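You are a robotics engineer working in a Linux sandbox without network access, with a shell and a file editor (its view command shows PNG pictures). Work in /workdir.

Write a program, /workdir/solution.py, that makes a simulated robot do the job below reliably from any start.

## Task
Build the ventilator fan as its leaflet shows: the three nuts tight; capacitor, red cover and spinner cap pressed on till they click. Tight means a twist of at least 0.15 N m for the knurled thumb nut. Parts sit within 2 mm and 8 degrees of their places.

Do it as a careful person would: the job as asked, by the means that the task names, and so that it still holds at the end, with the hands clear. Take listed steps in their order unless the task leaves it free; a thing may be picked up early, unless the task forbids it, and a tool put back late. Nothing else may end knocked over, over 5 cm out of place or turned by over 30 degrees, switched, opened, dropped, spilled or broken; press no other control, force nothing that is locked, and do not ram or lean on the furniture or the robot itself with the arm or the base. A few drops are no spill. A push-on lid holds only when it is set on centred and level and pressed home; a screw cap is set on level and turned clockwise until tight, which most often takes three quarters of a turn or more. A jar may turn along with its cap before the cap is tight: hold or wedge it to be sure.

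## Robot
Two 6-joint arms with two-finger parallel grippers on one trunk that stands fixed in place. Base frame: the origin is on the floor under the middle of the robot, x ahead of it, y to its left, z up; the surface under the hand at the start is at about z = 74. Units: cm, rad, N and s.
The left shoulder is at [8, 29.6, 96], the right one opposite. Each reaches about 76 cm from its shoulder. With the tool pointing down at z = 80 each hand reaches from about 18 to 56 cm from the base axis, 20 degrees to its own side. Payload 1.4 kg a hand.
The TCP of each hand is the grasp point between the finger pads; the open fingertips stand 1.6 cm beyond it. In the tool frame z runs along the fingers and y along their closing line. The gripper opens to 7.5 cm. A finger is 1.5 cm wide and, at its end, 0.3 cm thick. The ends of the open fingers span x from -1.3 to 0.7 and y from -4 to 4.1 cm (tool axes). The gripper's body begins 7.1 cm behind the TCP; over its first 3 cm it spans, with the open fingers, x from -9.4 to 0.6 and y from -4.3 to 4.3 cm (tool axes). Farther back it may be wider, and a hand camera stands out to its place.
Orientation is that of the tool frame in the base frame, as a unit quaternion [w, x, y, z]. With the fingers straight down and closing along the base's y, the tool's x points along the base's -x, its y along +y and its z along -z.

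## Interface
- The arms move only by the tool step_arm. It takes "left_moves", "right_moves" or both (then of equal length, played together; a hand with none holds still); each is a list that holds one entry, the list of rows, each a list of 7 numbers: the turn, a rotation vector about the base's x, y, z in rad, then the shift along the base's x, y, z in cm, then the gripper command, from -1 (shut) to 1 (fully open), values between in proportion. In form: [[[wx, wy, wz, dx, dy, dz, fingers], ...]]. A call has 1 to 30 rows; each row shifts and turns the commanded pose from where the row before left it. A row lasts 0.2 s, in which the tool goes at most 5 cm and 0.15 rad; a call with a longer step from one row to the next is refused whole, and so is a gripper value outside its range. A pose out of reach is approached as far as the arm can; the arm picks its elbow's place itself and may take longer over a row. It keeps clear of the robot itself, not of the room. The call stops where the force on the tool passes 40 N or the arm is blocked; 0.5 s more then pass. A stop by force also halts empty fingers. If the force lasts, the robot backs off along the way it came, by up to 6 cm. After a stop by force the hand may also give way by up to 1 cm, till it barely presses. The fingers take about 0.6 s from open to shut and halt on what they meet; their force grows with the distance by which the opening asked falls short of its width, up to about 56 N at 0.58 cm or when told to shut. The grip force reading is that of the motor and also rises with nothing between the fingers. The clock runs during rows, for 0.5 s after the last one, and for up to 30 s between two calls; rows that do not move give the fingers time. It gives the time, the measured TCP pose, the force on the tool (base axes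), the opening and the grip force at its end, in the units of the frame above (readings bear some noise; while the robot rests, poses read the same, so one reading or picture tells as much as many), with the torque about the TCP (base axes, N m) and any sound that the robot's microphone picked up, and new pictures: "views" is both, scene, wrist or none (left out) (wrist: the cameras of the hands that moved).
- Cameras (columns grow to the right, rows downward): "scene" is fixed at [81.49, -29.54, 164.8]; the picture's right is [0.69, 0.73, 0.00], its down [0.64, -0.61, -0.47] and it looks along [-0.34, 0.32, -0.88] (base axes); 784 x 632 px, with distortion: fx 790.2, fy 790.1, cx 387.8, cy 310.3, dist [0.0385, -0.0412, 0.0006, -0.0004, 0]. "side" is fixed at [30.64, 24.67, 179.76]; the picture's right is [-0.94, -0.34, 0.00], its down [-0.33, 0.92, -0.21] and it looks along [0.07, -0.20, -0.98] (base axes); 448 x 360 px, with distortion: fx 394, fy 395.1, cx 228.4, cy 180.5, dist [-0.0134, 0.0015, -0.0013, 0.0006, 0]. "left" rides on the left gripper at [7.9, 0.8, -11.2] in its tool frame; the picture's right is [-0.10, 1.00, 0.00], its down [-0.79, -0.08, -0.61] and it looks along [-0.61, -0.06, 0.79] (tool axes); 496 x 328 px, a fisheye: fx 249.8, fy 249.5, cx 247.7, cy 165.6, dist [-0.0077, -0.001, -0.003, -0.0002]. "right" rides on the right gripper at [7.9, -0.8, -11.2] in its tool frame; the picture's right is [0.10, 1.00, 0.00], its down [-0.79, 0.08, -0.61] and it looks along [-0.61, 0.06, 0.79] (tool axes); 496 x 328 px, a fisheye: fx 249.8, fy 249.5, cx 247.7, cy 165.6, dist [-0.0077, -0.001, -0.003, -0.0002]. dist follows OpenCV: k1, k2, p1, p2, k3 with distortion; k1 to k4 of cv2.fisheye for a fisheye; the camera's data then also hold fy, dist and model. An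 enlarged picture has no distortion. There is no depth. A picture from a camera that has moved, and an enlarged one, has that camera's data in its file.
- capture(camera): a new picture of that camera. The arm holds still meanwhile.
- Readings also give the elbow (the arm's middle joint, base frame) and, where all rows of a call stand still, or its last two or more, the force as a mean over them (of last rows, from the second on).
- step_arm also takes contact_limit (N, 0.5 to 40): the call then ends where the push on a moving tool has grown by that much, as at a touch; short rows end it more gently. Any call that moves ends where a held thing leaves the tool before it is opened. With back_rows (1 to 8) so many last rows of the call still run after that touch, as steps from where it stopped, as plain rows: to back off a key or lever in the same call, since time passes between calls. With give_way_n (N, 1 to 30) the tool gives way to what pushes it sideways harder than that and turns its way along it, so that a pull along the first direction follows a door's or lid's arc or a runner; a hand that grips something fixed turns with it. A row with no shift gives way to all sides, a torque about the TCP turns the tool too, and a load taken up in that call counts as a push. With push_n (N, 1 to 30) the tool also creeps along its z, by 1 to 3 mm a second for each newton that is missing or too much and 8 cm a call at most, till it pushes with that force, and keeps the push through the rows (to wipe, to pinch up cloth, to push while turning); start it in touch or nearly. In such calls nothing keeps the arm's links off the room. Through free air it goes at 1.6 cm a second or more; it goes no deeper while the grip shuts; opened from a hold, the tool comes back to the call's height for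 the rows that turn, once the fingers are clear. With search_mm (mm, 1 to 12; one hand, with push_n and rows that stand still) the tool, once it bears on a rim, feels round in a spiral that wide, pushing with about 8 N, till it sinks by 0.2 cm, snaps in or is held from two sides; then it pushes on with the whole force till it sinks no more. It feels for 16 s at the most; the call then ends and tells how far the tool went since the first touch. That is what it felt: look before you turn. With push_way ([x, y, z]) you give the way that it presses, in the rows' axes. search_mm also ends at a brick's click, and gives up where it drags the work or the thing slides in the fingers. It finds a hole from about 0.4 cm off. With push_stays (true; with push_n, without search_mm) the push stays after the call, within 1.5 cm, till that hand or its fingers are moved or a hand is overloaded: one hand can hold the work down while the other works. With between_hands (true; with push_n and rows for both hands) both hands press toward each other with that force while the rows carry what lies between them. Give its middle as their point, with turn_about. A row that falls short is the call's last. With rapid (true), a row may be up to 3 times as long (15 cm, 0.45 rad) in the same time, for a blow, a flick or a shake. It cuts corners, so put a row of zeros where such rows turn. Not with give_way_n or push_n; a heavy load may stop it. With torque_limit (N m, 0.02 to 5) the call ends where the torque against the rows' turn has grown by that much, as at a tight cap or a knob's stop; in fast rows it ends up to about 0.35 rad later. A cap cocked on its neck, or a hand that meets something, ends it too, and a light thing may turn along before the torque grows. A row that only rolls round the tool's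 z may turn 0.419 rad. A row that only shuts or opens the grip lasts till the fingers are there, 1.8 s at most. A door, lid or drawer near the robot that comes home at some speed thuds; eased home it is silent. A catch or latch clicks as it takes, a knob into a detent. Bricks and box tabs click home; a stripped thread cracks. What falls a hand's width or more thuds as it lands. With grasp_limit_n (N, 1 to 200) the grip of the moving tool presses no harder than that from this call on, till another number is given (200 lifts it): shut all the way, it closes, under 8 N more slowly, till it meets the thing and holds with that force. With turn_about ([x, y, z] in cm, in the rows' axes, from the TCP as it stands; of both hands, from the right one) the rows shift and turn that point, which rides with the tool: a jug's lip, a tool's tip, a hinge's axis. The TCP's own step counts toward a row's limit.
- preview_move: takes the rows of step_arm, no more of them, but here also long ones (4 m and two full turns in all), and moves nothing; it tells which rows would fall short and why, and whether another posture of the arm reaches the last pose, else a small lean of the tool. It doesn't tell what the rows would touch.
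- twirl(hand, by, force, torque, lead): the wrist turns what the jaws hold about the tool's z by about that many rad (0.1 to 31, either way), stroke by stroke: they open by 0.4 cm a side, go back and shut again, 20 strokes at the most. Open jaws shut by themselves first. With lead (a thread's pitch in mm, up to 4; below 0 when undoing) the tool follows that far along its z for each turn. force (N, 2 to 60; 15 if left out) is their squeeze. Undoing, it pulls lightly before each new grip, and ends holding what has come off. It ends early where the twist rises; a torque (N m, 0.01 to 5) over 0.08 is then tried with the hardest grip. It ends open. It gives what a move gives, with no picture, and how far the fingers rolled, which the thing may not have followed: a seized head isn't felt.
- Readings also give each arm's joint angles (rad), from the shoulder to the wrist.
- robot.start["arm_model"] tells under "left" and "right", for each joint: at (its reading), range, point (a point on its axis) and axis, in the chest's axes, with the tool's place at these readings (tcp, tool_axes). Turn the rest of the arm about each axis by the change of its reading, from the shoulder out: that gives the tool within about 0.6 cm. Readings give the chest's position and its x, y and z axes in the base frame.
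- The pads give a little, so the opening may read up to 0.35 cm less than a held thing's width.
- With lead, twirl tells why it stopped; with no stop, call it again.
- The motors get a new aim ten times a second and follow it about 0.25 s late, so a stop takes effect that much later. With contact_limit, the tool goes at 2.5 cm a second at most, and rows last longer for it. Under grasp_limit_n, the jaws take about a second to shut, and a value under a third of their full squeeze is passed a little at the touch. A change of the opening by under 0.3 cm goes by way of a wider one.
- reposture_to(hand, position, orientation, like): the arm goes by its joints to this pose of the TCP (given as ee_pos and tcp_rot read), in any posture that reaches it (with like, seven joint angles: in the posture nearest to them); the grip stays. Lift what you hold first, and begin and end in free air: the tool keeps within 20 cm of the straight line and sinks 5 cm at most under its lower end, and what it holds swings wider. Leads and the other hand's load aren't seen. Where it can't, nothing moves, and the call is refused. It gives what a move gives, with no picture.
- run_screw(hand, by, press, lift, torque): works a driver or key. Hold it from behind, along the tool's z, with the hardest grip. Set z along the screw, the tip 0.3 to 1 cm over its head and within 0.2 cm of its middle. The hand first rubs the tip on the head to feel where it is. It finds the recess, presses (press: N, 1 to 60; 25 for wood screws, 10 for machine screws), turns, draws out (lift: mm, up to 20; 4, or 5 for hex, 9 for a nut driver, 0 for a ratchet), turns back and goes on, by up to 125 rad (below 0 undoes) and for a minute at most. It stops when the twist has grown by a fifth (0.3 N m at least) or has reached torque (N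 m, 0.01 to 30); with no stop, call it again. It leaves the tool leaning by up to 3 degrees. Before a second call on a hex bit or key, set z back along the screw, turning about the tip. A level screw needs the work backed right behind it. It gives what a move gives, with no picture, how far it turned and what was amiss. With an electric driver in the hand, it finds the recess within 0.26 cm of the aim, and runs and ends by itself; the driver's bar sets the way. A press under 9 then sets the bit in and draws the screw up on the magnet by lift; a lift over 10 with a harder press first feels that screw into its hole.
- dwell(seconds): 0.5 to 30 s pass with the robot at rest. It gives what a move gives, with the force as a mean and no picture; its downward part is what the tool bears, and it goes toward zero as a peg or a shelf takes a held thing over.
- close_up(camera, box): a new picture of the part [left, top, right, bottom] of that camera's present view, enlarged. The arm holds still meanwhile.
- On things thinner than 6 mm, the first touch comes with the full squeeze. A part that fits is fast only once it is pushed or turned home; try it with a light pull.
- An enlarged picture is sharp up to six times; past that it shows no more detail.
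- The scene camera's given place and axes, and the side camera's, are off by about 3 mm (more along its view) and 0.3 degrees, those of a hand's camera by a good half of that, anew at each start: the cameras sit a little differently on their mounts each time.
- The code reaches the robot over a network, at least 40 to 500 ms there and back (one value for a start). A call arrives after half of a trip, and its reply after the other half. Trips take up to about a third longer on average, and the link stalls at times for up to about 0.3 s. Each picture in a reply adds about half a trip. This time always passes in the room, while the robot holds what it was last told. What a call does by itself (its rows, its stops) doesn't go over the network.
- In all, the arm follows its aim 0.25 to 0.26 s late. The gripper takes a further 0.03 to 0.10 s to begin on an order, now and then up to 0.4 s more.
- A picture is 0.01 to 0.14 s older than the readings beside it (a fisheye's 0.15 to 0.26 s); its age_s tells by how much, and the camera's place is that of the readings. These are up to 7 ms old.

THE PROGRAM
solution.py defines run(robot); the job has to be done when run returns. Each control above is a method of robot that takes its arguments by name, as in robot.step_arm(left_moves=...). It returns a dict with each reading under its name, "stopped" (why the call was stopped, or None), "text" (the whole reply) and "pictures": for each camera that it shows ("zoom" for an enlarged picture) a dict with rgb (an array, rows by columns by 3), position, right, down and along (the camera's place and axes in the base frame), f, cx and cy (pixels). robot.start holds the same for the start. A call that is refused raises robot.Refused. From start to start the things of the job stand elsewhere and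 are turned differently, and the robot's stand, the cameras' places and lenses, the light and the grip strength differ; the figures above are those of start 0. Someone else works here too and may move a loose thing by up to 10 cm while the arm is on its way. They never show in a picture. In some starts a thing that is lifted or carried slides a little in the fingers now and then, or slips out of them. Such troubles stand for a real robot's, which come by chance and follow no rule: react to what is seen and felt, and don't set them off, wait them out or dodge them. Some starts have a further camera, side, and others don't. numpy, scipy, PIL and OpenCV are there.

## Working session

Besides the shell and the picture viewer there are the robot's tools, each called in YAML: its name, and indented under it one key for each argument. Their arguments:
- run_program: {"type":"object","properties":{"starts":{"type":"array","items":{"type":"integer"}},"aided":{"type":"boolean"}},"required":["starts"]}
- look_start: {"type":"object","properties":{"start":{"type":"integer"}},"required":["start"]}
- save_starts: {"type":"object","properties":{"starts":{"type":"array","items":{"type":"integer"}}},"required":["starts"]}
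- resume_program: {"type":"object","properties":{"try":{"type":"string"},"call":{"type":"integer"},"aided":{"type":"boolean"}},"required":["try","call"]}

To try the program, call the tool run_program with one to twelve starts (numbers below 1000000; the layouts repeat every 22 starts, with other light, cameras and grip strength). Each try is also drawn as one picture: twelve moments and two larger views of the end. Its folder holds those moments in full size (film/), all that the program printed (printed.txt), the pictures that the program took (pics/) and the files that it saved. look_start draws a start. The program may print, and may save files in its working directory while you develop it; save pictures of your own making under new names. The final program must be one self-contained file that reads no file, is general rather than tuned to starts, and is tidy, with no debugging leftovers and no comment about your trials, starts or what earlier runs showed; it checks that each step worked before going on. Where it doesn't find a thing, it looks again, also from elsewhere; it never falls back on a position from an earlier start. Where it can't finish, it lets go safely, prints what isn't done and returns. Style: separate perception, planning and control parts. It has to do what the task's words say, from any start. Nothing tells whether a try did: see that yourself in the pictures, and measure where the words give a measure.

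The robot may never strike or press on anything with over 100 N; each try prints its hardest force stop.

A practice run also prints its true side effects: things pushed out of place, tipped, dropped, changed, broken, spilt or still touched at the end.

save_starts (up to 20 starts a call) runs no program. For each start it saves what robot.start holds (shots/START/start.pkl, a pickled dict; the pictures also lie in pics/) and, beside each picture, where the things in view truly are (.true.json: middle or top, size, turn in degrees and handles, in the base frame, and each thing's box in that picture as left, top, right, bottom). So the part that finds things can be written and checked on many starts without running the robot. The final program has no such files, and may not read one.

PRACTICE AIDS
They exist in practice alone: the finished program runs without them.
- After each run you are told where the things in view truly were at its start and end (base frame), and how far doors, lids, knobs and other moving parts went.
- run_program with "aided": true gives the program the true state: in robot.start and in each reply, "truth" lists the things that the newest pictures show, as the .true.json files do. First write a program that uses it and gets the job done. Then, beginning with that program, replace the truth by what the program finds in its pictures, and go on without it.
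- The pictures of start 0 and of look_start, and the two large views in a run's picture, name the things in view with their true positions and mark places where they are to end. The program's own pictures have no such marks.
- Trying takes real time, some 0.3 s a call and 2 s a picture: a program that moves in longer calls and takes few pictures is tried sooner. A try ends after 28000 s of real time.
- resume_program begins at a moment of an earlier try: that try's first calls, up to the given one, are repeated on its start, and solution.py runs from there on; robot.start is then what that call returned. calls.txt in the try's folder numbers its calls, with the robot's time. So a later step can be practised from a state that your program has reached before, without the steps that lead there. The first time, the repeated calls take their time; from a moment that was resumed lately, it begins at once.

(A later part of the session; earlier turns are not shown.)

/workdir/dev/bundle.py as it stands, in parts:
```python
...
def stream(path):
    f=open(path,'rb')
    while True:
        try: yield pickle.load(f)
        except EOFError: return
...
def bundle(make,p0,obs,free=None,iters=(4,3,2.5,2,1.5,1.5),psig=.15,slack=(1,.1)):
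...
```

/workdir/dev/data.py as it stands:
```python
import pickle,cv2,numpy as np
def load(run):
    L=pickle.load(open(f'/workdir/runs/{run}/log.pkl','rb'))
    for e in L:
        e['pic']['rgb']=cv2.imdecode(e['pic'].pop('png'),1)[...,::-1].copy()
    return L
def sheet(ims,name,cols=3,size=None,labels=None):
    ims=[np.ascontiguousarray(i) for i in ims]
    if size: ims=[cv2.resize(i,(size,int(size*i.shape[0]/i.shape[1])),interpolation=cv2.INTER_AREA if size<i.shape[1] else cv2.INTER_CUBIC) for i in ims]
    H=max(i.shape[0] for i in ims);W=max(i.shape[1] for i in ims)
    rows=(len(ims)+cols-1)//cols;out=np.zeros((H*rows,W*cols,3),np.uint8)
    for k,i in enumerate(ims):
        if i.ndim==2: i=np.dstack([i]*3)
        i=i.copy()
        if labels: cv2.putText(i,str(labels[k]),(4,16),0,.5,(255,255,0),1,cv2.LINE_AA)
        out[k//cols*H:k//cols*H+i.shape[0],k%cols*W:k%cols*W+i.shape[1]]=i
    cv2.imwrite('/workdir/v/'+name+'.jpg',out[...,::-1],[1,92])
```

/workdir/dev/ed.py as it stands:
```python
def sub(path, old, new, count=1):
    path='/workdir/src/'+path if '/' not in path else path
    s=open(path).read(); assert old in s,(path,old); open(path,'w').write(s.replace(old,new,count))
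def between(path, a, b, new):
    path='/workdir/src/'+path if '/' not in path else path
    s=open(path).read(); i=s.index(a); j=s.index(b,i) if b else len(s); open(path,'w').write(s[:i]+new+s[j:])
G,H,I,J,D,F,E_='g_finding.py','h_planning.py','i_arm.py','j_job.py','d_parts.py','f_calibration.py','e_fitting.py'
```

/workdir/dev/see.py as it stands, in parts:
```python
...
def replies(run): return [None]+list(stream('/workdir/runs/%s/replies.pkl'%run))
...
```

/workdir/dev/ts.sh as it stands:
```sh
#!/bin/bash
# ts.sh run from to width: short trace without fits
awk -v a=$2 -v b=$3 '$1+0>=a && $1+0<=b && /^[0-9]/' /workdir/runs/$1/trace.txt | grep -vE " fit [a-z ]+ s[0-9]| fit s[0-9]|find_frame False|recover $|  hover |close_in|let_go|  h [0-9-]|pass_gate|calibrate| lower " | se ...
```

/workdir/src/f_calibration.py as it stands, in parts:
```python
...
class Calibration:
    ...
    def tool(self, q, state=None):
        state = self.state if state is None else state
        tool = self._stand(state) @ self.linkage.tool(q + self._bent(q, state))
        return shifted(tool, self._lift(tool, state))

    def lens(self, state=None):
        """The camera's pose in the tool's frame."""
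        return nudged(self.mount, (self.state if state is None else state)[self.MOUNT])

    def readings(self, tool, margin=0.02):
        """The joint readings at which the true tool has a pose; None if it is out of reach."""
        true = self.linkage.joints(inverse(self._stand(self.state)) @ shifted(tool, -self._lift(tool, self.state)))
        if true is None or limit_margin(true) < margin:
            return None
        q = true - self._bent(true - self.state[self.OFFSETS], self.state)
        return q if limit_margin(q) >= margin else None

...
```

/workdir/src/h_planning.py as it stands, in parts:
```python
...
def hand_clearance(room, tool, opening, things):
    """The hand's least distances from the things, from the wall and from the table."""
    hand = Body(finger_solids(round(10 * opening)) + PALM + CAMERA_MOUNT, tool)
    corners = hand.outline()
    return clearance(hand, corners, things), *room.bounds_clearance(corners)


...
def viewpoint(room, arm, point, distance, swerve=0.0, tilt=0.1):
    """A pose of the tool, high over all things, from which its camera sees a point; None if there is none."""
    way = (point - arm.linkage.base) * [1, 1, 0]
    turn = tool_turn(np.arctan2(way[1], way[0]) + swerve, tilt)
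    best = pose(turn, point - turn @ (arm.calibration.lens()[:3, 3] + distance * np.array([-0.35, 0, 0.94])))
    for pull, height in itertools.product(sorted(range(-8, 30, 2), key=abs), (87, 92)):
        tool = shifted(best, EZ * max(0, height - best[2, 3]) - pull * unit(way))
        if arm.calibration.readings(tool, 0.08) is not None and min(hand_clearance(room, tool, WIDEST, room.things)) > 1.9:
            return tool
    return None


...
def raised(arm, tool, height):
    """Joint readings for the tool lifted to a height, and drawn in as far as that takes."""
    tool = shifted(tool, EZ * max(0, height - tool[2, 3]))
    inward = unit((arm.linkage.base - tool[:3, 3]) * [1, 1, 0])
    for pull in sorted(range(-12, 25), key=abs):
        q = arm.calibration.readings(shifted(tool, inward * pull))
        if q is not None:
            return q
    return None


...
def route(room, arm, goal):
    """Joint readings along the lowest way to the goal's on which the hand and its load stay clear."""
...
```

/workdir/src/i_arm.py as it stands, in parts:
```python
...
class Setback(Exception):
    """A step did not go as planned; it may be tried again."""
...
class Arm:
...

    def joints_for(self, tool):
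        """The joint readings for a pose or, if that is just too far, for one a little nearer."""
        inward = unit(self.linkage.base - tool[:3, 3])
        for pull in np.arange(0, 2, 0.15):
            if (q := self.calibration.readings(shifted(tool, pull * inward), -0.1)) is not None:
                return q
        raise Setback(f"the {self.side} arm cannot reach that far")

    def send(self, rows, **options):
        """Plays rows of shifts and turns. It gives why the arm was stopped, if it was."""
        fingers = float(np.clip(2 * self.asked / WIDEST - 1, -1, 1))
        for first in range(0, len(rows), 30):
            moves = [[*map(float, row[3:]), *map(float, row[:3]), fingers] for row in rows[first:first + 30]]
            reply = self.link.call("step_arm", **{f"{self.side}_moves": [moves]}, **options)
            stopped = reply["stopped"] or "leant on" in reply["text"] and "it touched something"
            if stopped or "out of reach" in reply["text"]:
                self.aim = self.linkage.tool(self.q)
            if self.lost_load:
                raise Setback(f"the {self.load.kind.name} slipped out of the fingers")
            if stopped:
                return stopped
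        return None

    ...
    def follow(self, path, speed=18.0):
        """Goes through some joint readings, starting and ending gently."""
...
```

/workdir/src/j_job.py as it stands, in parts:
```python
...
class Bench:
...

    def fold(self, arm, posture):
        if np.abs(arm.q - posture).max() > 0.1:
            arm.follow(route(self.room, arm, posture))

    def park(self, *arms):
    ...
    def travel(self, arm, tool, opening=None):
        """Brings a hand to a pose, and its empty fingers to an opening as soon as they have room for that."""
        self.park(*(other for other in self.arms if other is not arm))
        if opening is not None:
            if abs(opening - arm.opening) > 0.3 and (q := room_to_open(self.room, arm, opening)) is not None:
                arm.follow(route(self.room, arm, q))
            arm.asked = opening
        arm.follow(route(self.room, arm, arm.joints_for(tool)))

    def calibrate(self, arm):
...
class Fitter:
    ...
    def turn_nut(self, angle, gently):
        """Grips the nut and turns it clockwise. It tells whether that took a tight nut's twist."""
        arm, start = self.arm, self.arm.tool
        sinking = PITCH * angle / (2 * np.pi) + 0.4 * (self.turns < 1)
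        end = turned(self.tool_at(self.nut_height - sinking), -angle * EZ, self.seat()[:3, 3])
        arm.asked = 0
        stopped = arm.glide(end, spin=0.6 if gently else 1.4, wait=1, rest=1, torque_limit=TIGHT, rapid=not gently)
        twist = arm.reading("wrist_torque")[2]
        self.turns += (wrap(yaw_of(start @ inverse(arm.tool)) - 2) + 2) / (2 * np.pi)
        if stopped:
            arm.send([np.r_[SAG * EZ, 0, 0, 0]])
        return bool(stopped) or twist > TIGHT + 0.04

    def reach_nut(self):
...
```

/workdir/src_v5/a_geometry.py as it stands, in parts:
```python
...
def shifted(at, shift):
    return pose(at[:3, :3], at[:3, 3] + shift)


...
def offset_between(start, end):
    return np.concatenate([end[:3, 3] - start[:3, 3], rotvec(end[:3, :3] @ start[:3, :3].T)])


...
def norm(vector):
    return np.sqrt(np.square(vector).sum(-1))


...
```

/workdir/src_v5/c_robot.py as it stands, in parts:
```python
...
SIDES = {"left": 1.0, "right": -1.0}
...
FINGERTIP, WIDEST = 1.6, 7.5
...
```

```bash
cd /workdir && export OPENBLAS_NUM_THREADS=1; cat > /tmp/e.py <<'E'
exec(open('dev/ed.py').read())
sub(H,'''        if arm.calibration.readings(tool, 0.08) is not None and min(hand_clearance(room, tool, WIDEST, room.things)) > 1.9:
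            return tool
''','''        off_shoulder = norm((tool @ arm.calibration.lens())[:3, 3] - arm.linkage.base) > 11.5
        if off_shoulder and arm.calibration.readings(tool, 0.08) is not None:
            if min(hand_clearance(room, tool, WIDEST, room.things)) > 1.9:
                return tool
''')
sub(H,'''    for pull in sorted(range(-12, 25), key=abs):
        q = arm.calibration.readings(shifted(tool, inward * pull))
''','''    for margin, pull in itertools.product((0.12, 0.02), sorted(range(-12, 25), key=abs)):
        q = arm.calibration.readings(shifted(tool, inward * pull), margin)
''')
sub(I,'''            if stopped or "out of reach" in reply["text"]:
                self.aim = self.linkage.tool(self.q)
''','''            cut_short = stopped or "out of reach" in reply["text"]
            if cut_short:
                self.aim = self.linkage.tool(self.q)
''')
sub(I,'''            if stopped:
                return stopped
        return None
''','''            if cut_short:
                return stopped or None
        return None
''')
sub(I,'''    def joints_for(self, tool):
''','''    def is_near(self, tool):
        offset = offset_between(self.tool, tool)
        return norm(offset[:3]) < 3.5 and norm(offset[3:]) < 0.25

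    def joints_for(self, tool):
''')
sub(J,'''    def fold(self, arm, posture):
        if np.abs(arm.q - posture).max() > 0.1:
            arm.follow(route(self.room, arm, posture))
''','''    def move(self, arm, goal):
        """Brings an arm to some joint readings. Where the robot cuts the way short, it goes on from there."""
        for _ in range(3):
            arm.follow(route(self.room, arm, goal))
            if arm.is_near(arm.calibration.tool(goal)):
                return
        raise Setback(f"the {arm.side} arm does not get to where it should")

    def fold(self, arm, posture):
        if np.abs(arm.q - posture).max() > 0.1:
            self.move(arm, posture)
''')
sub(J,'''                arm.follow(route(self.room, arm, q))
''','''                self.move(arm, q)
''')
sub(J,'''        arm.follow(route(self.room, arm, arm.joints_for(tool)))
''','''        self.move(arm, arm.joints_for(tool))
''')
E
python /tmp/e.py; cat > /tmp/a.py <<'E'
exec(open('/workdir/dev/bundle.py').read())
# how far from the goal do long moves end?
E_=[]
for run in sorted(r for r in os.listdir('runs') if r[:3] in('018',)):
    last={}
    for n,(c,k,r) in enumerate(stream(f'runs/{run}/replies.pkl'),1):
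        if c=='step_arm':
            h='left' if 'left_moves' in k else 'right';m=np.array(k[h+'_moves'][0])
            if h in last and norm(m[:,3:6]).sum()>8 and 'out of' not in r['text'] and not r['stopped'] and len(m)<30: E_.append((norm(last[h]+m[:,3:6].sum(0)-r[h+'_ee_pos']),run,n))
        for h in SIDES:
            if h+'_ee_pos' in r: last[h]=np.array(r[h+'_ee_pos'])
E_.sort();print(len(E_),[(round(e[0],1),e[1][9:],e[2]) for e in E_[-12:]],np.percentile([e[0] for e in E_],[50,90,99]))
E
python /tmp/a.py; dev/ts.sh 018_start284 40 520 150 | grep -vE "^[0-9]+ (held|unload|z |push|press_in|misfit|secure|fit$)" | sed -E 's/\[board,frame,.*//' | head -90
```

```text
1223 [(1.5, '284', 21), (1.6, '266', 95), (1.6, '273', 327), (1.7, '284', 454), (1.7, '285', 40), (1.8, '284', 18), (1.8, '280', 67), (1.9, '268', 231), (1.9, '268', 232), (2.3, '279', 92), (2.9, '281', 469), (3.0, '281', 471)] [0.44 0.9  1.39]
41 search L [55.31 15.27 75.01] 5.11 [spinner cap] -> [cap[55.3 14.8 74. ]]
43 search L [67. 2. 74.] 12 
45 search L [67. 20. 74.] 12 
47 search L [48. 2. 74.] 12 
49 search L [48. 20. 74.] 12 
53 search R [67. -17. 74.] 12 
53 reconsider rotor[68.6 -23.6 74. ]
55 search R [68.6 -23.64 79.02] 9.64 [rotor] -> []
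57 search R [68.6 -23.64 79.02] 13 [rotor] -> []
60 search R [68.6 -23.64 79.02] 9.64 [rotor] -> []
63 search R [68.6 -23.64 79.02] 13 [rotor] -> [rotor[76.7 -26.9 79.3] T122]
63 reconsider rotor[76.7 -26.9 79.3] T122
66 search R [80.8 -25.97 76.63] 9.64 [rotor] -> []
69 search R [80.8 -25.97 76.63] 13 [rotor] -> []
72 search R [80.8 -25.97 76.63] 9.64 [rotor] -> []
73 ROOM board[52.8 26.5 74. ] leaflet[69.2 -3.8 74. ] propeller[59.7 -17.2 74. ] shield[31.9 -22.7 74. ] stator[39.3 -9.2 74. ] cover[29.1 -10.6 73.9]
73 site_frame
73 take Siting L frame[37.5 6.4 74. ] cost 0.3 tilt0 w6.7 o7.5
85 put_down L [33. 4. 74.]
94 take Errand R capacitor[56.7 -4.4 74. ] cost 0.8 tilt24 w2.5 o4.1
106 put_down R [44. -23. 74.]
116 take Fitting R capacitor[44.1 -23. 74. ] cost 0.0 tilt0 w2.5 o4.1
127 set_in Fitting R capacitor[44. -23. 75.4] cost 0.1 tilt0 w2.5 o4.1
137 !! step_arm None heard: snap
146 DONE capacitor cpu 48
146 take Errand L carrier[55.8 11. 73.9] cost 1.7 tilt20 w1.2 o2.8
158 put_down L [35. 44.5 73.94]
166 take Fitting L carrier[35. 44.5 73.9] cost 1.6 tilt0 w1.2 o2.8
175 set_in Fitting L carrier[34.6 44.4 75.2] cost 1.6 tilt0 w1.2 o2.8
188 DONE fuse carrier cpu 51
188 take Fitting L cover[29.1 -10.6 73.9] cost 0.4 tilt0 w3.9 o5.5
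199 set_in Fitting L cover[29. -10.7 74.8] cost 0.6 tilt0 w3.9 o5.5
210 wiggle 6
211 !! step_arm None heard: snap
215 DONE red cover cpu 52
215 take Fitting L tube[32.2 27.8 74. ] cost 0.5 tilt0 w1.2 o2.8
225 set_in Fitting L tube[32.2 27.5 75.4] cost 0.5 tilt0 w1.2 o2.8
241 DONE tube cpu 53
241 take Fitting L tube[48.4 41.7 74. ] cost 0.3 tilt0 w1.2 o2.8
252 set_in Fitting L tube[48. 41.2 75.3] cost 0.3 tilt0 w1.2 o2.8
268 DONE tube cpu 55
268 take Errand L tube[68.6 23.3 74. ] cost 2.1 tilt39 w1.2 o2.8
281 put_down L [32. 44.5 74. ]
291 take Fitting L tube[32.2 44.5 74. ] cost 0.9 tilt0 w1.2 o2.8
302 set_in Fitting L tube[31.7 44.4 75.4] cost 1.2 tilt0 w1.2 o2.8
319 DONE tube cpu 58
319 take Fitting L bearing[34.8 36.4 74. ] cost 2.5 tilt0 w2.4 o4.0
327 set_in Fitting L bearing[34.7 35.9 75.4] cost 2.5 tilt0 w2.4 o4.0
339 DONE bearing cpu 63
339 take Fitting R stator[39.3 -9.2 74. ] cost 1.2 tilt0 w6.0 o7.5
352 set_in Fitting R stator[39.2 -9. 75.9] cost 1.4 tilt0 w6.0 o7.5
366 DONE stator cpu 64
366 reconsider rotor[76.4 -27.2 79.1] T120
370 search R [80.58 -26.05 76.57] 9.64 [rotor] -> []
373 search R [80.58 -26.05 76.57] 13 [rotor] -> []
375 search R [80.58 -26.05 76.57] 9.64 [rotor] -> []
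376 SETBACK no way to take the rotor
377 reconsider rotor[76.1 -27.2 78.9] T119
379 search R [80.32 -26.04 76.49] 9.64 [rotor] -> []
381 search R [80.32 -26.04 76.49] 13 [rotor] -> []
384 search R [80.32 -26.04 76.49] 9.64 [rotor] -> [rotor[75.6 -27.3 79.1] T119]
384 SETBACK no way to take the rotor
385 reconsider rotor[75.6 -27.3 79.1] T119
388 search R [79.83 -26.1 76.66] 9.64 [rotor] -> [rotor[75.2 -25.5 82.7] T150]
388 take Tipping R rotor[75.2 -25.5 82.7] T150 cost 3.2 tilt55 w3.3 o4.9
390 SETBACK the rotor is not where it was
391 reconsider rotor[75.2 -25.5 82.7] T150
394 search R [72.79 -25.23 78.36] 9.64 [rotor] -> [rotor[67.5 -26.3 75.6] T89]
394 reconsider rotor[67.5 -26.3 75.6] T89
396 search R [67.64 -21.34 75.6 ] 9.64 [rotor] -> []
397 take Moving R rotor[67.7 -25.7 75.6] T89 cost 4.4 tilt29 w3.3 o4.9
411 SETBACK the fingers missed the rotor
412 reconsider rotor[67.6 -25.8 75.6] T89
414 search R [67.8 -20.77 75.61] 9.64 [rotor] -> []
416 search R [67.8 -20.77 75.61] 13 [rotor] -> []
418 search R [67.8 -20.77 75.61] 9.64 [rotor] -> []
420 search R [67.8 -20.77 75.61] 13 [rotor] -> []
420 survey
431 room board[52.8 26.5 74. ] leaflet[69.2 -3.8 74. ] propeller[59.7 -17.2 74. ] shield[31.9 -22.7 74. ] collar[42.9 40.8 74. ] spacer[35.6 31. 74. ]
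431 sweep [rotor]
433 search R [67. -17. 74.] 12 [rotor] -> []
436 search R [67. -36. 74.] 12 [rotor] -> [rotor[88.3 -47. 75.7] T90]
436 reconsider rotor[88.3 -47. 75.7] T90
439 search R [83.44 -45.79 75.71] 9.64 [rotor] -> [rotor[68.7 -37.8 75.6] T89]
439 reconsider rotor[68.7 -37.8 75.6] T89
442 search R [68.33 -42.75 75.62] 9.64 [rotor] -> [rotor[83.7 -42.1 75.7] T89]
442 reconsider rotor[83.7 -42.1 75.7] T89
445 search R [78.68 -41.84 75.66] 9.64 [rotor] -> []
448 search R [78.68 -41.84 75.66] 13 [rotor] -> []
450 search R [78.68 -41.84 75.66] 9.64 [rotor] -> []
```

```bash
cd /workdir && ls && ls dev && wc -l src/* && cat build.sh && cat dev/tfind.py && cat dev/mock.py
```

```text
__pycache__
build.sh
dev
pics
runs
shots
solution.py
src
src_v1
src_v2
src_v3
src_v4
src_v5
start0
v
D.pkl
__pycache__
bundle.py
calib.pkl
calls.py
cases.pkl
colours.pkl
data.py
ed.py
exp.py
exp2.py
found0.pkl
found1.pkl
found10.pkl
found11.pkl
found12.pkl
found13.pkl
found14.pkl
found15.pkl
found16.pkl
found17.pkl
found18.pkl
found19.pkl
found2.pkl
found220.pkl
found221.pkl
found222.pkl
found223.pkl
found224.pkl
found225.pkl
found230.pkl
found231.pkl
found232.pkl
found233.pkl
found234.pkl
found239.pkl
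found3.pkl
found4.pkl
found5.pkl
found6.pkl
found7.pkl
found8.pkl
found9.pkl
heldstat.py
hues.py
kin.py
lib.py
meas.py
mock.py
mock2.py
mos0.pkl
mos0.png
mos1.pkl
mos1.png
mos10.pkl
mos10.png
mos11.pkl
mos11.png
mos110.pkl
mos110.png
mos114.pkl
mos114.png
mos115.pkl
mos115.png
mos116.pkl
mos116.png
mos117.pkl
mos117.png
mos118.pkl
mos118.png
mos119.pkl
mos119.png
mos12.pkl
mos12.png
mos121.pkl
mos121.png
mos122.pkl
mos122.png
mos123.pkl
mos123.png
mos125.pkl
mos125.png
mos128.pkl
mos128.png
mos13.pkl
mos13.png
mos14.pkl
mos14.png
mos15.pkl
mos15.png
mos155.pkl
mos155.png
mos156.pkl
mos156.png
mos157.pkl
mos157.png
mos16.pkl
mos16.png
mos164.pkl
mos164.png
mos165.pkl
mos165.png
mos166.pkl
mos166.png
mos167.pkl
mos167.png
mos168.pkl
mos168.png
mos169.pkl
mos169.png
mos17.pkl
mos17.png
mos171.pkl
mos171.png
mos172.pkl
mos172.png
mos173.pkl
mos173.png
mos18.pkl
mos18.png
mos19.pkl
mos19.png
mos2.pkl
mos2.png
mos220.pkl
mos220.png
mos221.pkl
mos221.png
mos222.pkl
mos222.png
mos223.pkl
mos223.png
mos224.pkl
mos224.png
mos225.pkl
mos225.png
mos230.pkl
mos230.png
mos231.pkl
mos231.png
mos232.pkl
mos232.png
mos233.pkl
mos233.png
mos234.pkl
mos234.png
mos239.pkl
mos239.png
mos279.pkl
mos279.png
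mos281.pkl
mos281.png
mos282.pkl
mos282.png
mos284.pkl
mos284.png
mos285.pkl
mos285.png
mos3.pkl
mos3.png
mos4.pkl
mos4.png
mos5.pkl
mos5.png
mos6.pkl
mos6.png
mos7.pkl
mos7.png
mos8.pkl
mos8.png
mos9.pkl
mos9.png
ov.py
plan1.py
resume.py
see.py
see2.py
sink.py
slidestat.py
srch.py
st.py
tf.sh
tfind.py
thand.py
thand2.py
theld.py
tident.py
tr.sh
trace.py
trot.py
ts.sh
tsearch.py
tslant.py
tsrch.py
util.py
   114 src/a_geometry.py
   201 src/b_solids.py
    86 src/c_robot.py
   198 src/d_parts.py
   186 src/e_fitting.py
   200 src/f_calibration.py
   307 src/g_finding.py
   764 src/h_planning.py
   226 src/i_arm.py
   671 src/j_job.py
  2953 total
#!/bin/bash
# usage: build.sh [extra dev files...]
cd /workdir; cat src/*.py "$@" | python -c "import sys;print(sys.stdin.read().rstrip())" > solution.py; python -m py_compile solution.py && wc -l solution.py
exec(open('/workdir/dev/lib.py').read())
_bp=Finder.best_pose
def bp(s,*a):
    t,m=_bp(s,*a)
    if t is not None: t.merit=m
    return t,m
Finder.best_pose=bp
if __name__=='__main__':
    for k in [int(a) for a in sys.argv[1:]]:
        v=mos(k);room=Room();t0=time.process_time();Finder(v,room).find_missing();T=shot(k);line=[];off=(room.frame.middle-T[0]['centre'])*[1,1,0]
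        for th in room.things:
            if th.kind is LEAFLET: continue
            c=[t for t in T if KINDS.get(t['name'].split()[-1]) is th.kind];s='%s %.2f%s'%(th.kind.name.split()[-1][:5],th.merit,'?'*int(th.doubtful))+(' T%d'%np.degrees(th.tilt) if th.tilt>.1 else '');bad=0
            if c:
                t=min(c,key=lambda t:norm(np.array(t['centre'])-th.middle));d=th.middle-t['centre']-off;
                if norm(d)>1.5 or abs(d[2])>.45 or abs(t['tilt']-np.degrees(th.tilt))>12: s+=' BAD %s true %s T%d'%(d.round(1),t['centre'],t['tilt']);bad=1
            if bad or th.tilt>.1 or th.kind in (CAP,): line.append(s+('' if bad else str(th.middle.round(0)[:2])))
        print(k,'%.0fs'%(time.process_time()-t0),'missing',[m.name for m in room.missing()],' | '.join(line),flush=True)
        pickle.dump([(t.kind.name,t.at) for t in room.things],open('/workdir/dev/found%d.pkl'%k,'wb'))
exec(open('/workdir/dev/lib.py').read())
import traceback
if os.environ.get("TRACE"): exec(open("/workdir/dev/trace.py").read())
KN={k.name:k for k in KIT+[LEAFLET]}
class Mock:
    class Refused(Exception): pass
    def __init__(s,k):
        s.start=pickle.load(open(f'/workdir/shots/{k}/start.pkl','rb'));s.t=0;s.calls=0;s.pics=0;s.worst=[]
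        s.L={h:Linkage(h,s.start['chest position']) for h in SIDES};s.q={h:np.delete(s.start[h+'_joint angles'],2) for h in SIDES};s.cmd={h:s.L[h].tool(s.q[h]) for h in SIDES};s.w={h:7.5 for h in SIDES};s.job=None;s.want=0;s.stop=False;s.ctx=''
    def step_arm(s,**k):
        h='left' if 'left_moves' in k else 'right';rows=k[h+'_moves'][0];assert 1<=len(rows)<=30;m=3 if k.get('rapid') else 1;arm=[a for a in s.job.arms if a.side==h][0]
        stopped=None
        if 'torque_limit' in k and s.fitter.turns>6.1: rows=rows[:2];stopped='torque'
        for r in rows:
            r=np.array(r);assert norm(r[:3])<=.15*m+1e-9 and norm(r[3:6])<=5*m,(r,s.ctx)
            s.cmd[h]=nudged(s.cmd[h],np.r_[r[3:6],r[:3]]);q=s.L[h].joints(s.cmd[h])
            if q is None or limit_margin(q)<-.01: s.worst.append('LIMIT %s %s'%(s.ctx,q))
            if q is not None: s.q[h]=q
            s.w[h]=(r[6]+1)/2*7.5 if r[6]>-1 else s.want-.1
            if s.travelling:
                c=min(hand_clearance(s.job.room,arm.calibration.tool(s.q[h]),min(s.w[h],7.5),s.job.room.without(arm.load)))
                if c<0:
                    tl=arm.calibration.tool(s.q[h]);who=[t.kind.name for t in s.job.room.without(arm.load) if hand_clearance(s.job.room,tl,min(s.w[h],7.5),[t])[0]<0]
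                    s.worst.append('HIT %s %s %s %.1f %s w%.1f'%(s.ctx[:4],h[0],who,c,tl[:3,3].round(0),s.w[h]))
        s.t+=len(rows)*.2+.8;s.calls+=1
        return {'t':s.t,'stopped':stopped,'text':'heard: snap' if k.get('push_n',0)>10 else '',h+'_joint angles':np.insert(s.q[h],2,0),h+'_gripper_width':s.w[h],h+'_ee_pos':s.cmd[h][:3,3],h+'_mean force':np.zeros(3),h+'_ft_force':np.zeros(3),h+'_wrist_torque':np.zeros(3)}
    travelling=False
def layout(k):
    k=int(k)
    if os.path.exists(f'/workdir/dev/found{k}.pkl'): T=[Thing(KN[n],at) for n,at in pickle.load(open(f'/workdir/dev/found{k}.pkl','rb'))]
    return T
def simulate(k,verbose):
    R=Mock(k);job=Job(R);R.job=job;log=[];t0=time.process_time()
    def pic(n=1): R.pics+=n;R.t+=.6*n
    def look_at(arm,thing,least=0,again=False): pic();thing.error=.25;thing.rival=None;return True
    def survey():
        [job.fold(a,a.out_of_view) for a in job.arms];pic(10)
        if not job.room.things: job.room.things=layout(k);job.room.workplace=upright(*job.room.of_kind(BOARD)[0].at[:2,3],TABLE,yaw_of(job.room.of_kind(LEAFLET)[0].at))
    job.look_at=look_at;job.survey=survey;job.look_at_load=lambda arm:(job.in_view(arm),pic());job.sight=lambda arm,t,s:(pic(),Fit(t.at,.5,1,s))[1];job.sweep=lambda k:None;job.look_at_part=lambda a,p:(pic(),(0.,0.))[1]
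    job.reconsider=lambda t:setattr(t,'doubtful',False)
    take=job.take
    def take2(e):
        R.ctx=e.thing.kind.name;aim=job.aim_at
        def aim2(e): r=aim(e);R.want=e.grip.width;return r
        job.aim_at=aim2
        try: take(e)
        finally: job.aim_at=aim
        log.append('%s%s%s'%({'Fitting':'','Errand':'UP:','Moving':'MOVE:','Tipping':'TIP:','Siting':'SITE:'}[type(e).__name__],e.thing.kind.name.split()[-1][:3],e.arm.side[0].upper())+('%d'%np.degrees(angle_between(e.grip.tool[:3,2],-EZ)) if e.grip.tool[2,2]>-.99 else '')+('(%.1f)'%e.cost if e.cost>3.5 else '')+(str(e.site[:2,3].round(0)) if isinstance(e,Siting) else ''))
    job.take=take2
    rake=job.rake
    def rake2(e): rake(e);log.append('RAKE:%s%s%d%s'%(e.thing.kind.name.split()[-1][:3],e.arm.side[0].upper(),np.degrees(angle_between(e.grip.tool[:3,2],-EZ)),e.grip.stroke.round(0)))
    job.rake=rake2
    trav=job.travel
    def trav2(arm,tool,opening=None):
        R.travelling=True
        try: trav(arm,tool,opening)
        finally: R.travelling=False
    job.travel=trav2
    so=Fitter.screw_on
    def so2(f):
        R.fitter=f;c=R.calls;r=so(f);log.append('[%d]'%(R.calls-c));return r
    Fitter.screw_on=so2
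    have=[t.kind for t in layout(k)];skip=[]
    for st in job.steps:
        if st.kind in have: have.remove(st.kind)
        else: skip.append(st)
    job.steps=[s for s in job.steps if s not in skip]
    if any(s.kind is ROTOR for s in skip): job.steps=[s for s in job.steps if not s.on_shaft]
    if os.environ.get('STEPS'): job.steps=job.steps[:int(os.environ['STEPS'])]
    att=job.attempt;job.attempt=lambda w,*a,tries=0:att(w,*a,tries=2)
    job.build();undone=[s.kind.name for s in job.undone];Fitter.screw_on=so
    print(k,'t%d calls %d pics %d cpu %d'%(R.t,R.calls,R.pics,time.process_time()-t0),'UNDONE %s'%undone[:1] if undone else '',' '.join(log),list(dict.fromkeys(w[:70] for w in R.worst))[:4] or '',flush=True)
if __name__=='__main__':
    for k in sys.argv[1:]:
        try: simulate(int(k),0)
        except Exception: print(k,traceback.format_exc()[-900:])
```

save_starts:
  starts: [20,21]

```text
shots/20: start.pkl, pics/000_scene.true.json, pics/000_right.true.json, pics/000_left.true.json, pics/000_side.true.json
shots/21: start.pkl, pics/000_scene.true.json, pics/000_right.true.json, pics/000_left.true.json, pics/000_side.true.json
```

```bash
cd /workdir && export OPENBLAS_NUM_THREADS=1 && ./build.sh && cat dev/lib.py && (python dev/tfind.py 0 1 3 15 17 279 > /tmp/tf1.txt 2>&1 & python dev/tfind.py 281 282 284 285 > /tmp/tf2.txt 2>&1; wait); cat /tmp/tf1.txt /tmp/tf2.txt
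```

```text
2953 solution.py
import glob,sys
sys.path.insert(0,'/workdir/dev')
for _f in sorted(glob.glob('/workdir/src/*.py')): exec(compile(open(_f).read(),_f,'exec'))
from data import *
import json,time,os
np.set_printoptions(precision=2,suppress=True,linewidth=170,legacy='1.25')
KINDS={'frame':FRAME,'tube':TUBE,'bearing':BEARING,'stator':STATOR,'rotor':ROTOR,'spacer':SPACER,'shield':SHIELD,'collar':COLLAR,'propeller':PROPELLER,'carrier':FUSE,'nut':NUT}
def true_things(tr):
    return [Thing(KINDS[t['name'].split()[-1]],upright(*t['centre'][:2],t['foot_top_z'][0],np.radians(t['yaw']))) for t in tr if t['name'].split()[-1] in KINDS]
def shot(st): return json.load(open(f'/workdir/shots/{st%22}/pics/000_scene.true.json'))['things']
def draw(view,bodies,others=(),crop=True,up=2):
    im=cv2.resize(view.rgb,None,fx=up,fy=up,interpolation=cv2.INTER_CUBIC) if up!=1 else view.rgb.copy();allp=[]
    for b in bodies:
        e=Edges(view,b,others);_,px,_=e.in_picture(b.at);allp.append(px)
        for p,w in zip(px,e.weights): cv2.circle(im,tuple(np.round(((p+.5)*up-.5)*16).astype(int).tolist()),12,(0,255,0) if w>.6 else (255,0,255),-1,cv2.LINE_AA,4)
    px=np.vstack(allp) if allp else []
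    if crop and len(px):
        c=(px.min(0)+px.max(0))/2*up;h=((px.max(0)-px.min(0)).max()/2+15)*up
        im=cv2.getRectSubPix(im,(int(2*h),int(2*h)),tuple(c))
    return im
RUNS={**{k:'005_start%d'%k for k in (0,2,3,4,10,17)},**{k:'011_start%d'%k for k in (1,6,7,11,14,15,18,19)}}
def mosaic(k):
    L=load(RUNS[k]);return stitched([e for e in L if e['tag']=='full'][0]['pic'],[e['pic'] for e in L if e['tag']=='tile'])
def crop(view,point,half):
    c=view.project(point);h=int(half*view.scale(point));lo=np.clip(np.round(c).astype(int)-h,0,view.size-8);hi=np.clip(lo+2*h,0,view.size)
    return View(dict(rgb=np.ascontiguousarray(view.rgb[lo[1]:hi[1],lo[0]:hi[0]]),f=view.f,cx=view.centre[0]-lo[0],cy=view.centre[1]-lo[1]),view.at)
import pickle
def mos(k): return View({**pickle.load(open('/workdir/dev/mos%d.pkl'%k,'rb')),'rgb':cv2.imread('/workdir/dev/mos%d.png'%k)[...,::-1].copy()})
def pic(path):
    j=json.load(open(path+'.json'));j=j.get('camera',j) if isinstance(j.get('camera'),dict) else j
    return {**j,'rgb':cv2.imread(path+'.png')[...,::-1].copy()}
def survey_mosaic(run,which=0):
    fs=sorted(glob.glob('/workdir/runs/%s/pics/*_scene.png'%run))[1:];n=int(os.path.basename(fs[which])[:3])
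    return stitched(pic(fs[which][:-4]),[pic(p[:-4]) for p in [p for p in sorted(glob.glob('/workdir/runs/%s/pics/*_zoom.png'%run),key=lambda p:int(os.path.basename(p).split('_')[0])) if int(os.path.basename(p).split('_')[0])>n][:9]])
def save_mos(k,m):
    cv2.imwrite('/workdir/dev/mos%d.png'%k,m['rgb'][...,::-1]);pickle.dump({a:b for a,b in m.items() if a!='rgb'},open('/workdir/dev/mos%d.pkl'%k,'wb'))
0 9s missing [] cap 0.47?[61. 35.]
1 13s missing ['bearing'] cap 0.47?[44. 18.]
3 15s missing [] capac 0.42? T90[51. 28.] | cap 0.37? T90[36. 20.] | tube 0.34? T89[45. 38.] | rotor 0.32? T89[61. 32.]
15 9s missing ['spinner cap'] carri 0.34? T89[56. 27.]
17 12s missing ['bearing'] cap 0.58?[70. 22.] | nut 0.19? T90 BAD [0.1 0.  0.1] true [38.4, 24.3, 75.0] T55
279 10s missing [] cap 0.45? T89[55. 24.] | carri 0.21? T89 BAD [-19.3  -3.4   0.5] true [55.0, 25.3, 74.6] T90
281 15s missing ['bearing', 'nut'] cap 0.53?[69. 23.]
282 10s missing ['tube'] cap 0.66?[35. 20.] | tube 0.29? T90[57.  6.]
Traceback (most recent call last):
  File "/workdir/dev/tfind.py", line 10, in <module>
    v=mos(k);room=Room();t0=time.process_time();Finder(v,room).find_missing();T=shot(k);line=[];off=(room.frame.middle-T[0]['centre'])*[1,1,0]
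                                                                                                     ^^^^^^^^^^
  File "/workdir/src/h_planning.py", line 23, in frame
    return self.of_kind(FRAME)[0]
           ~~~~~~~~~~~~~~~~~~~^^^
IndexError: list index out of range
```

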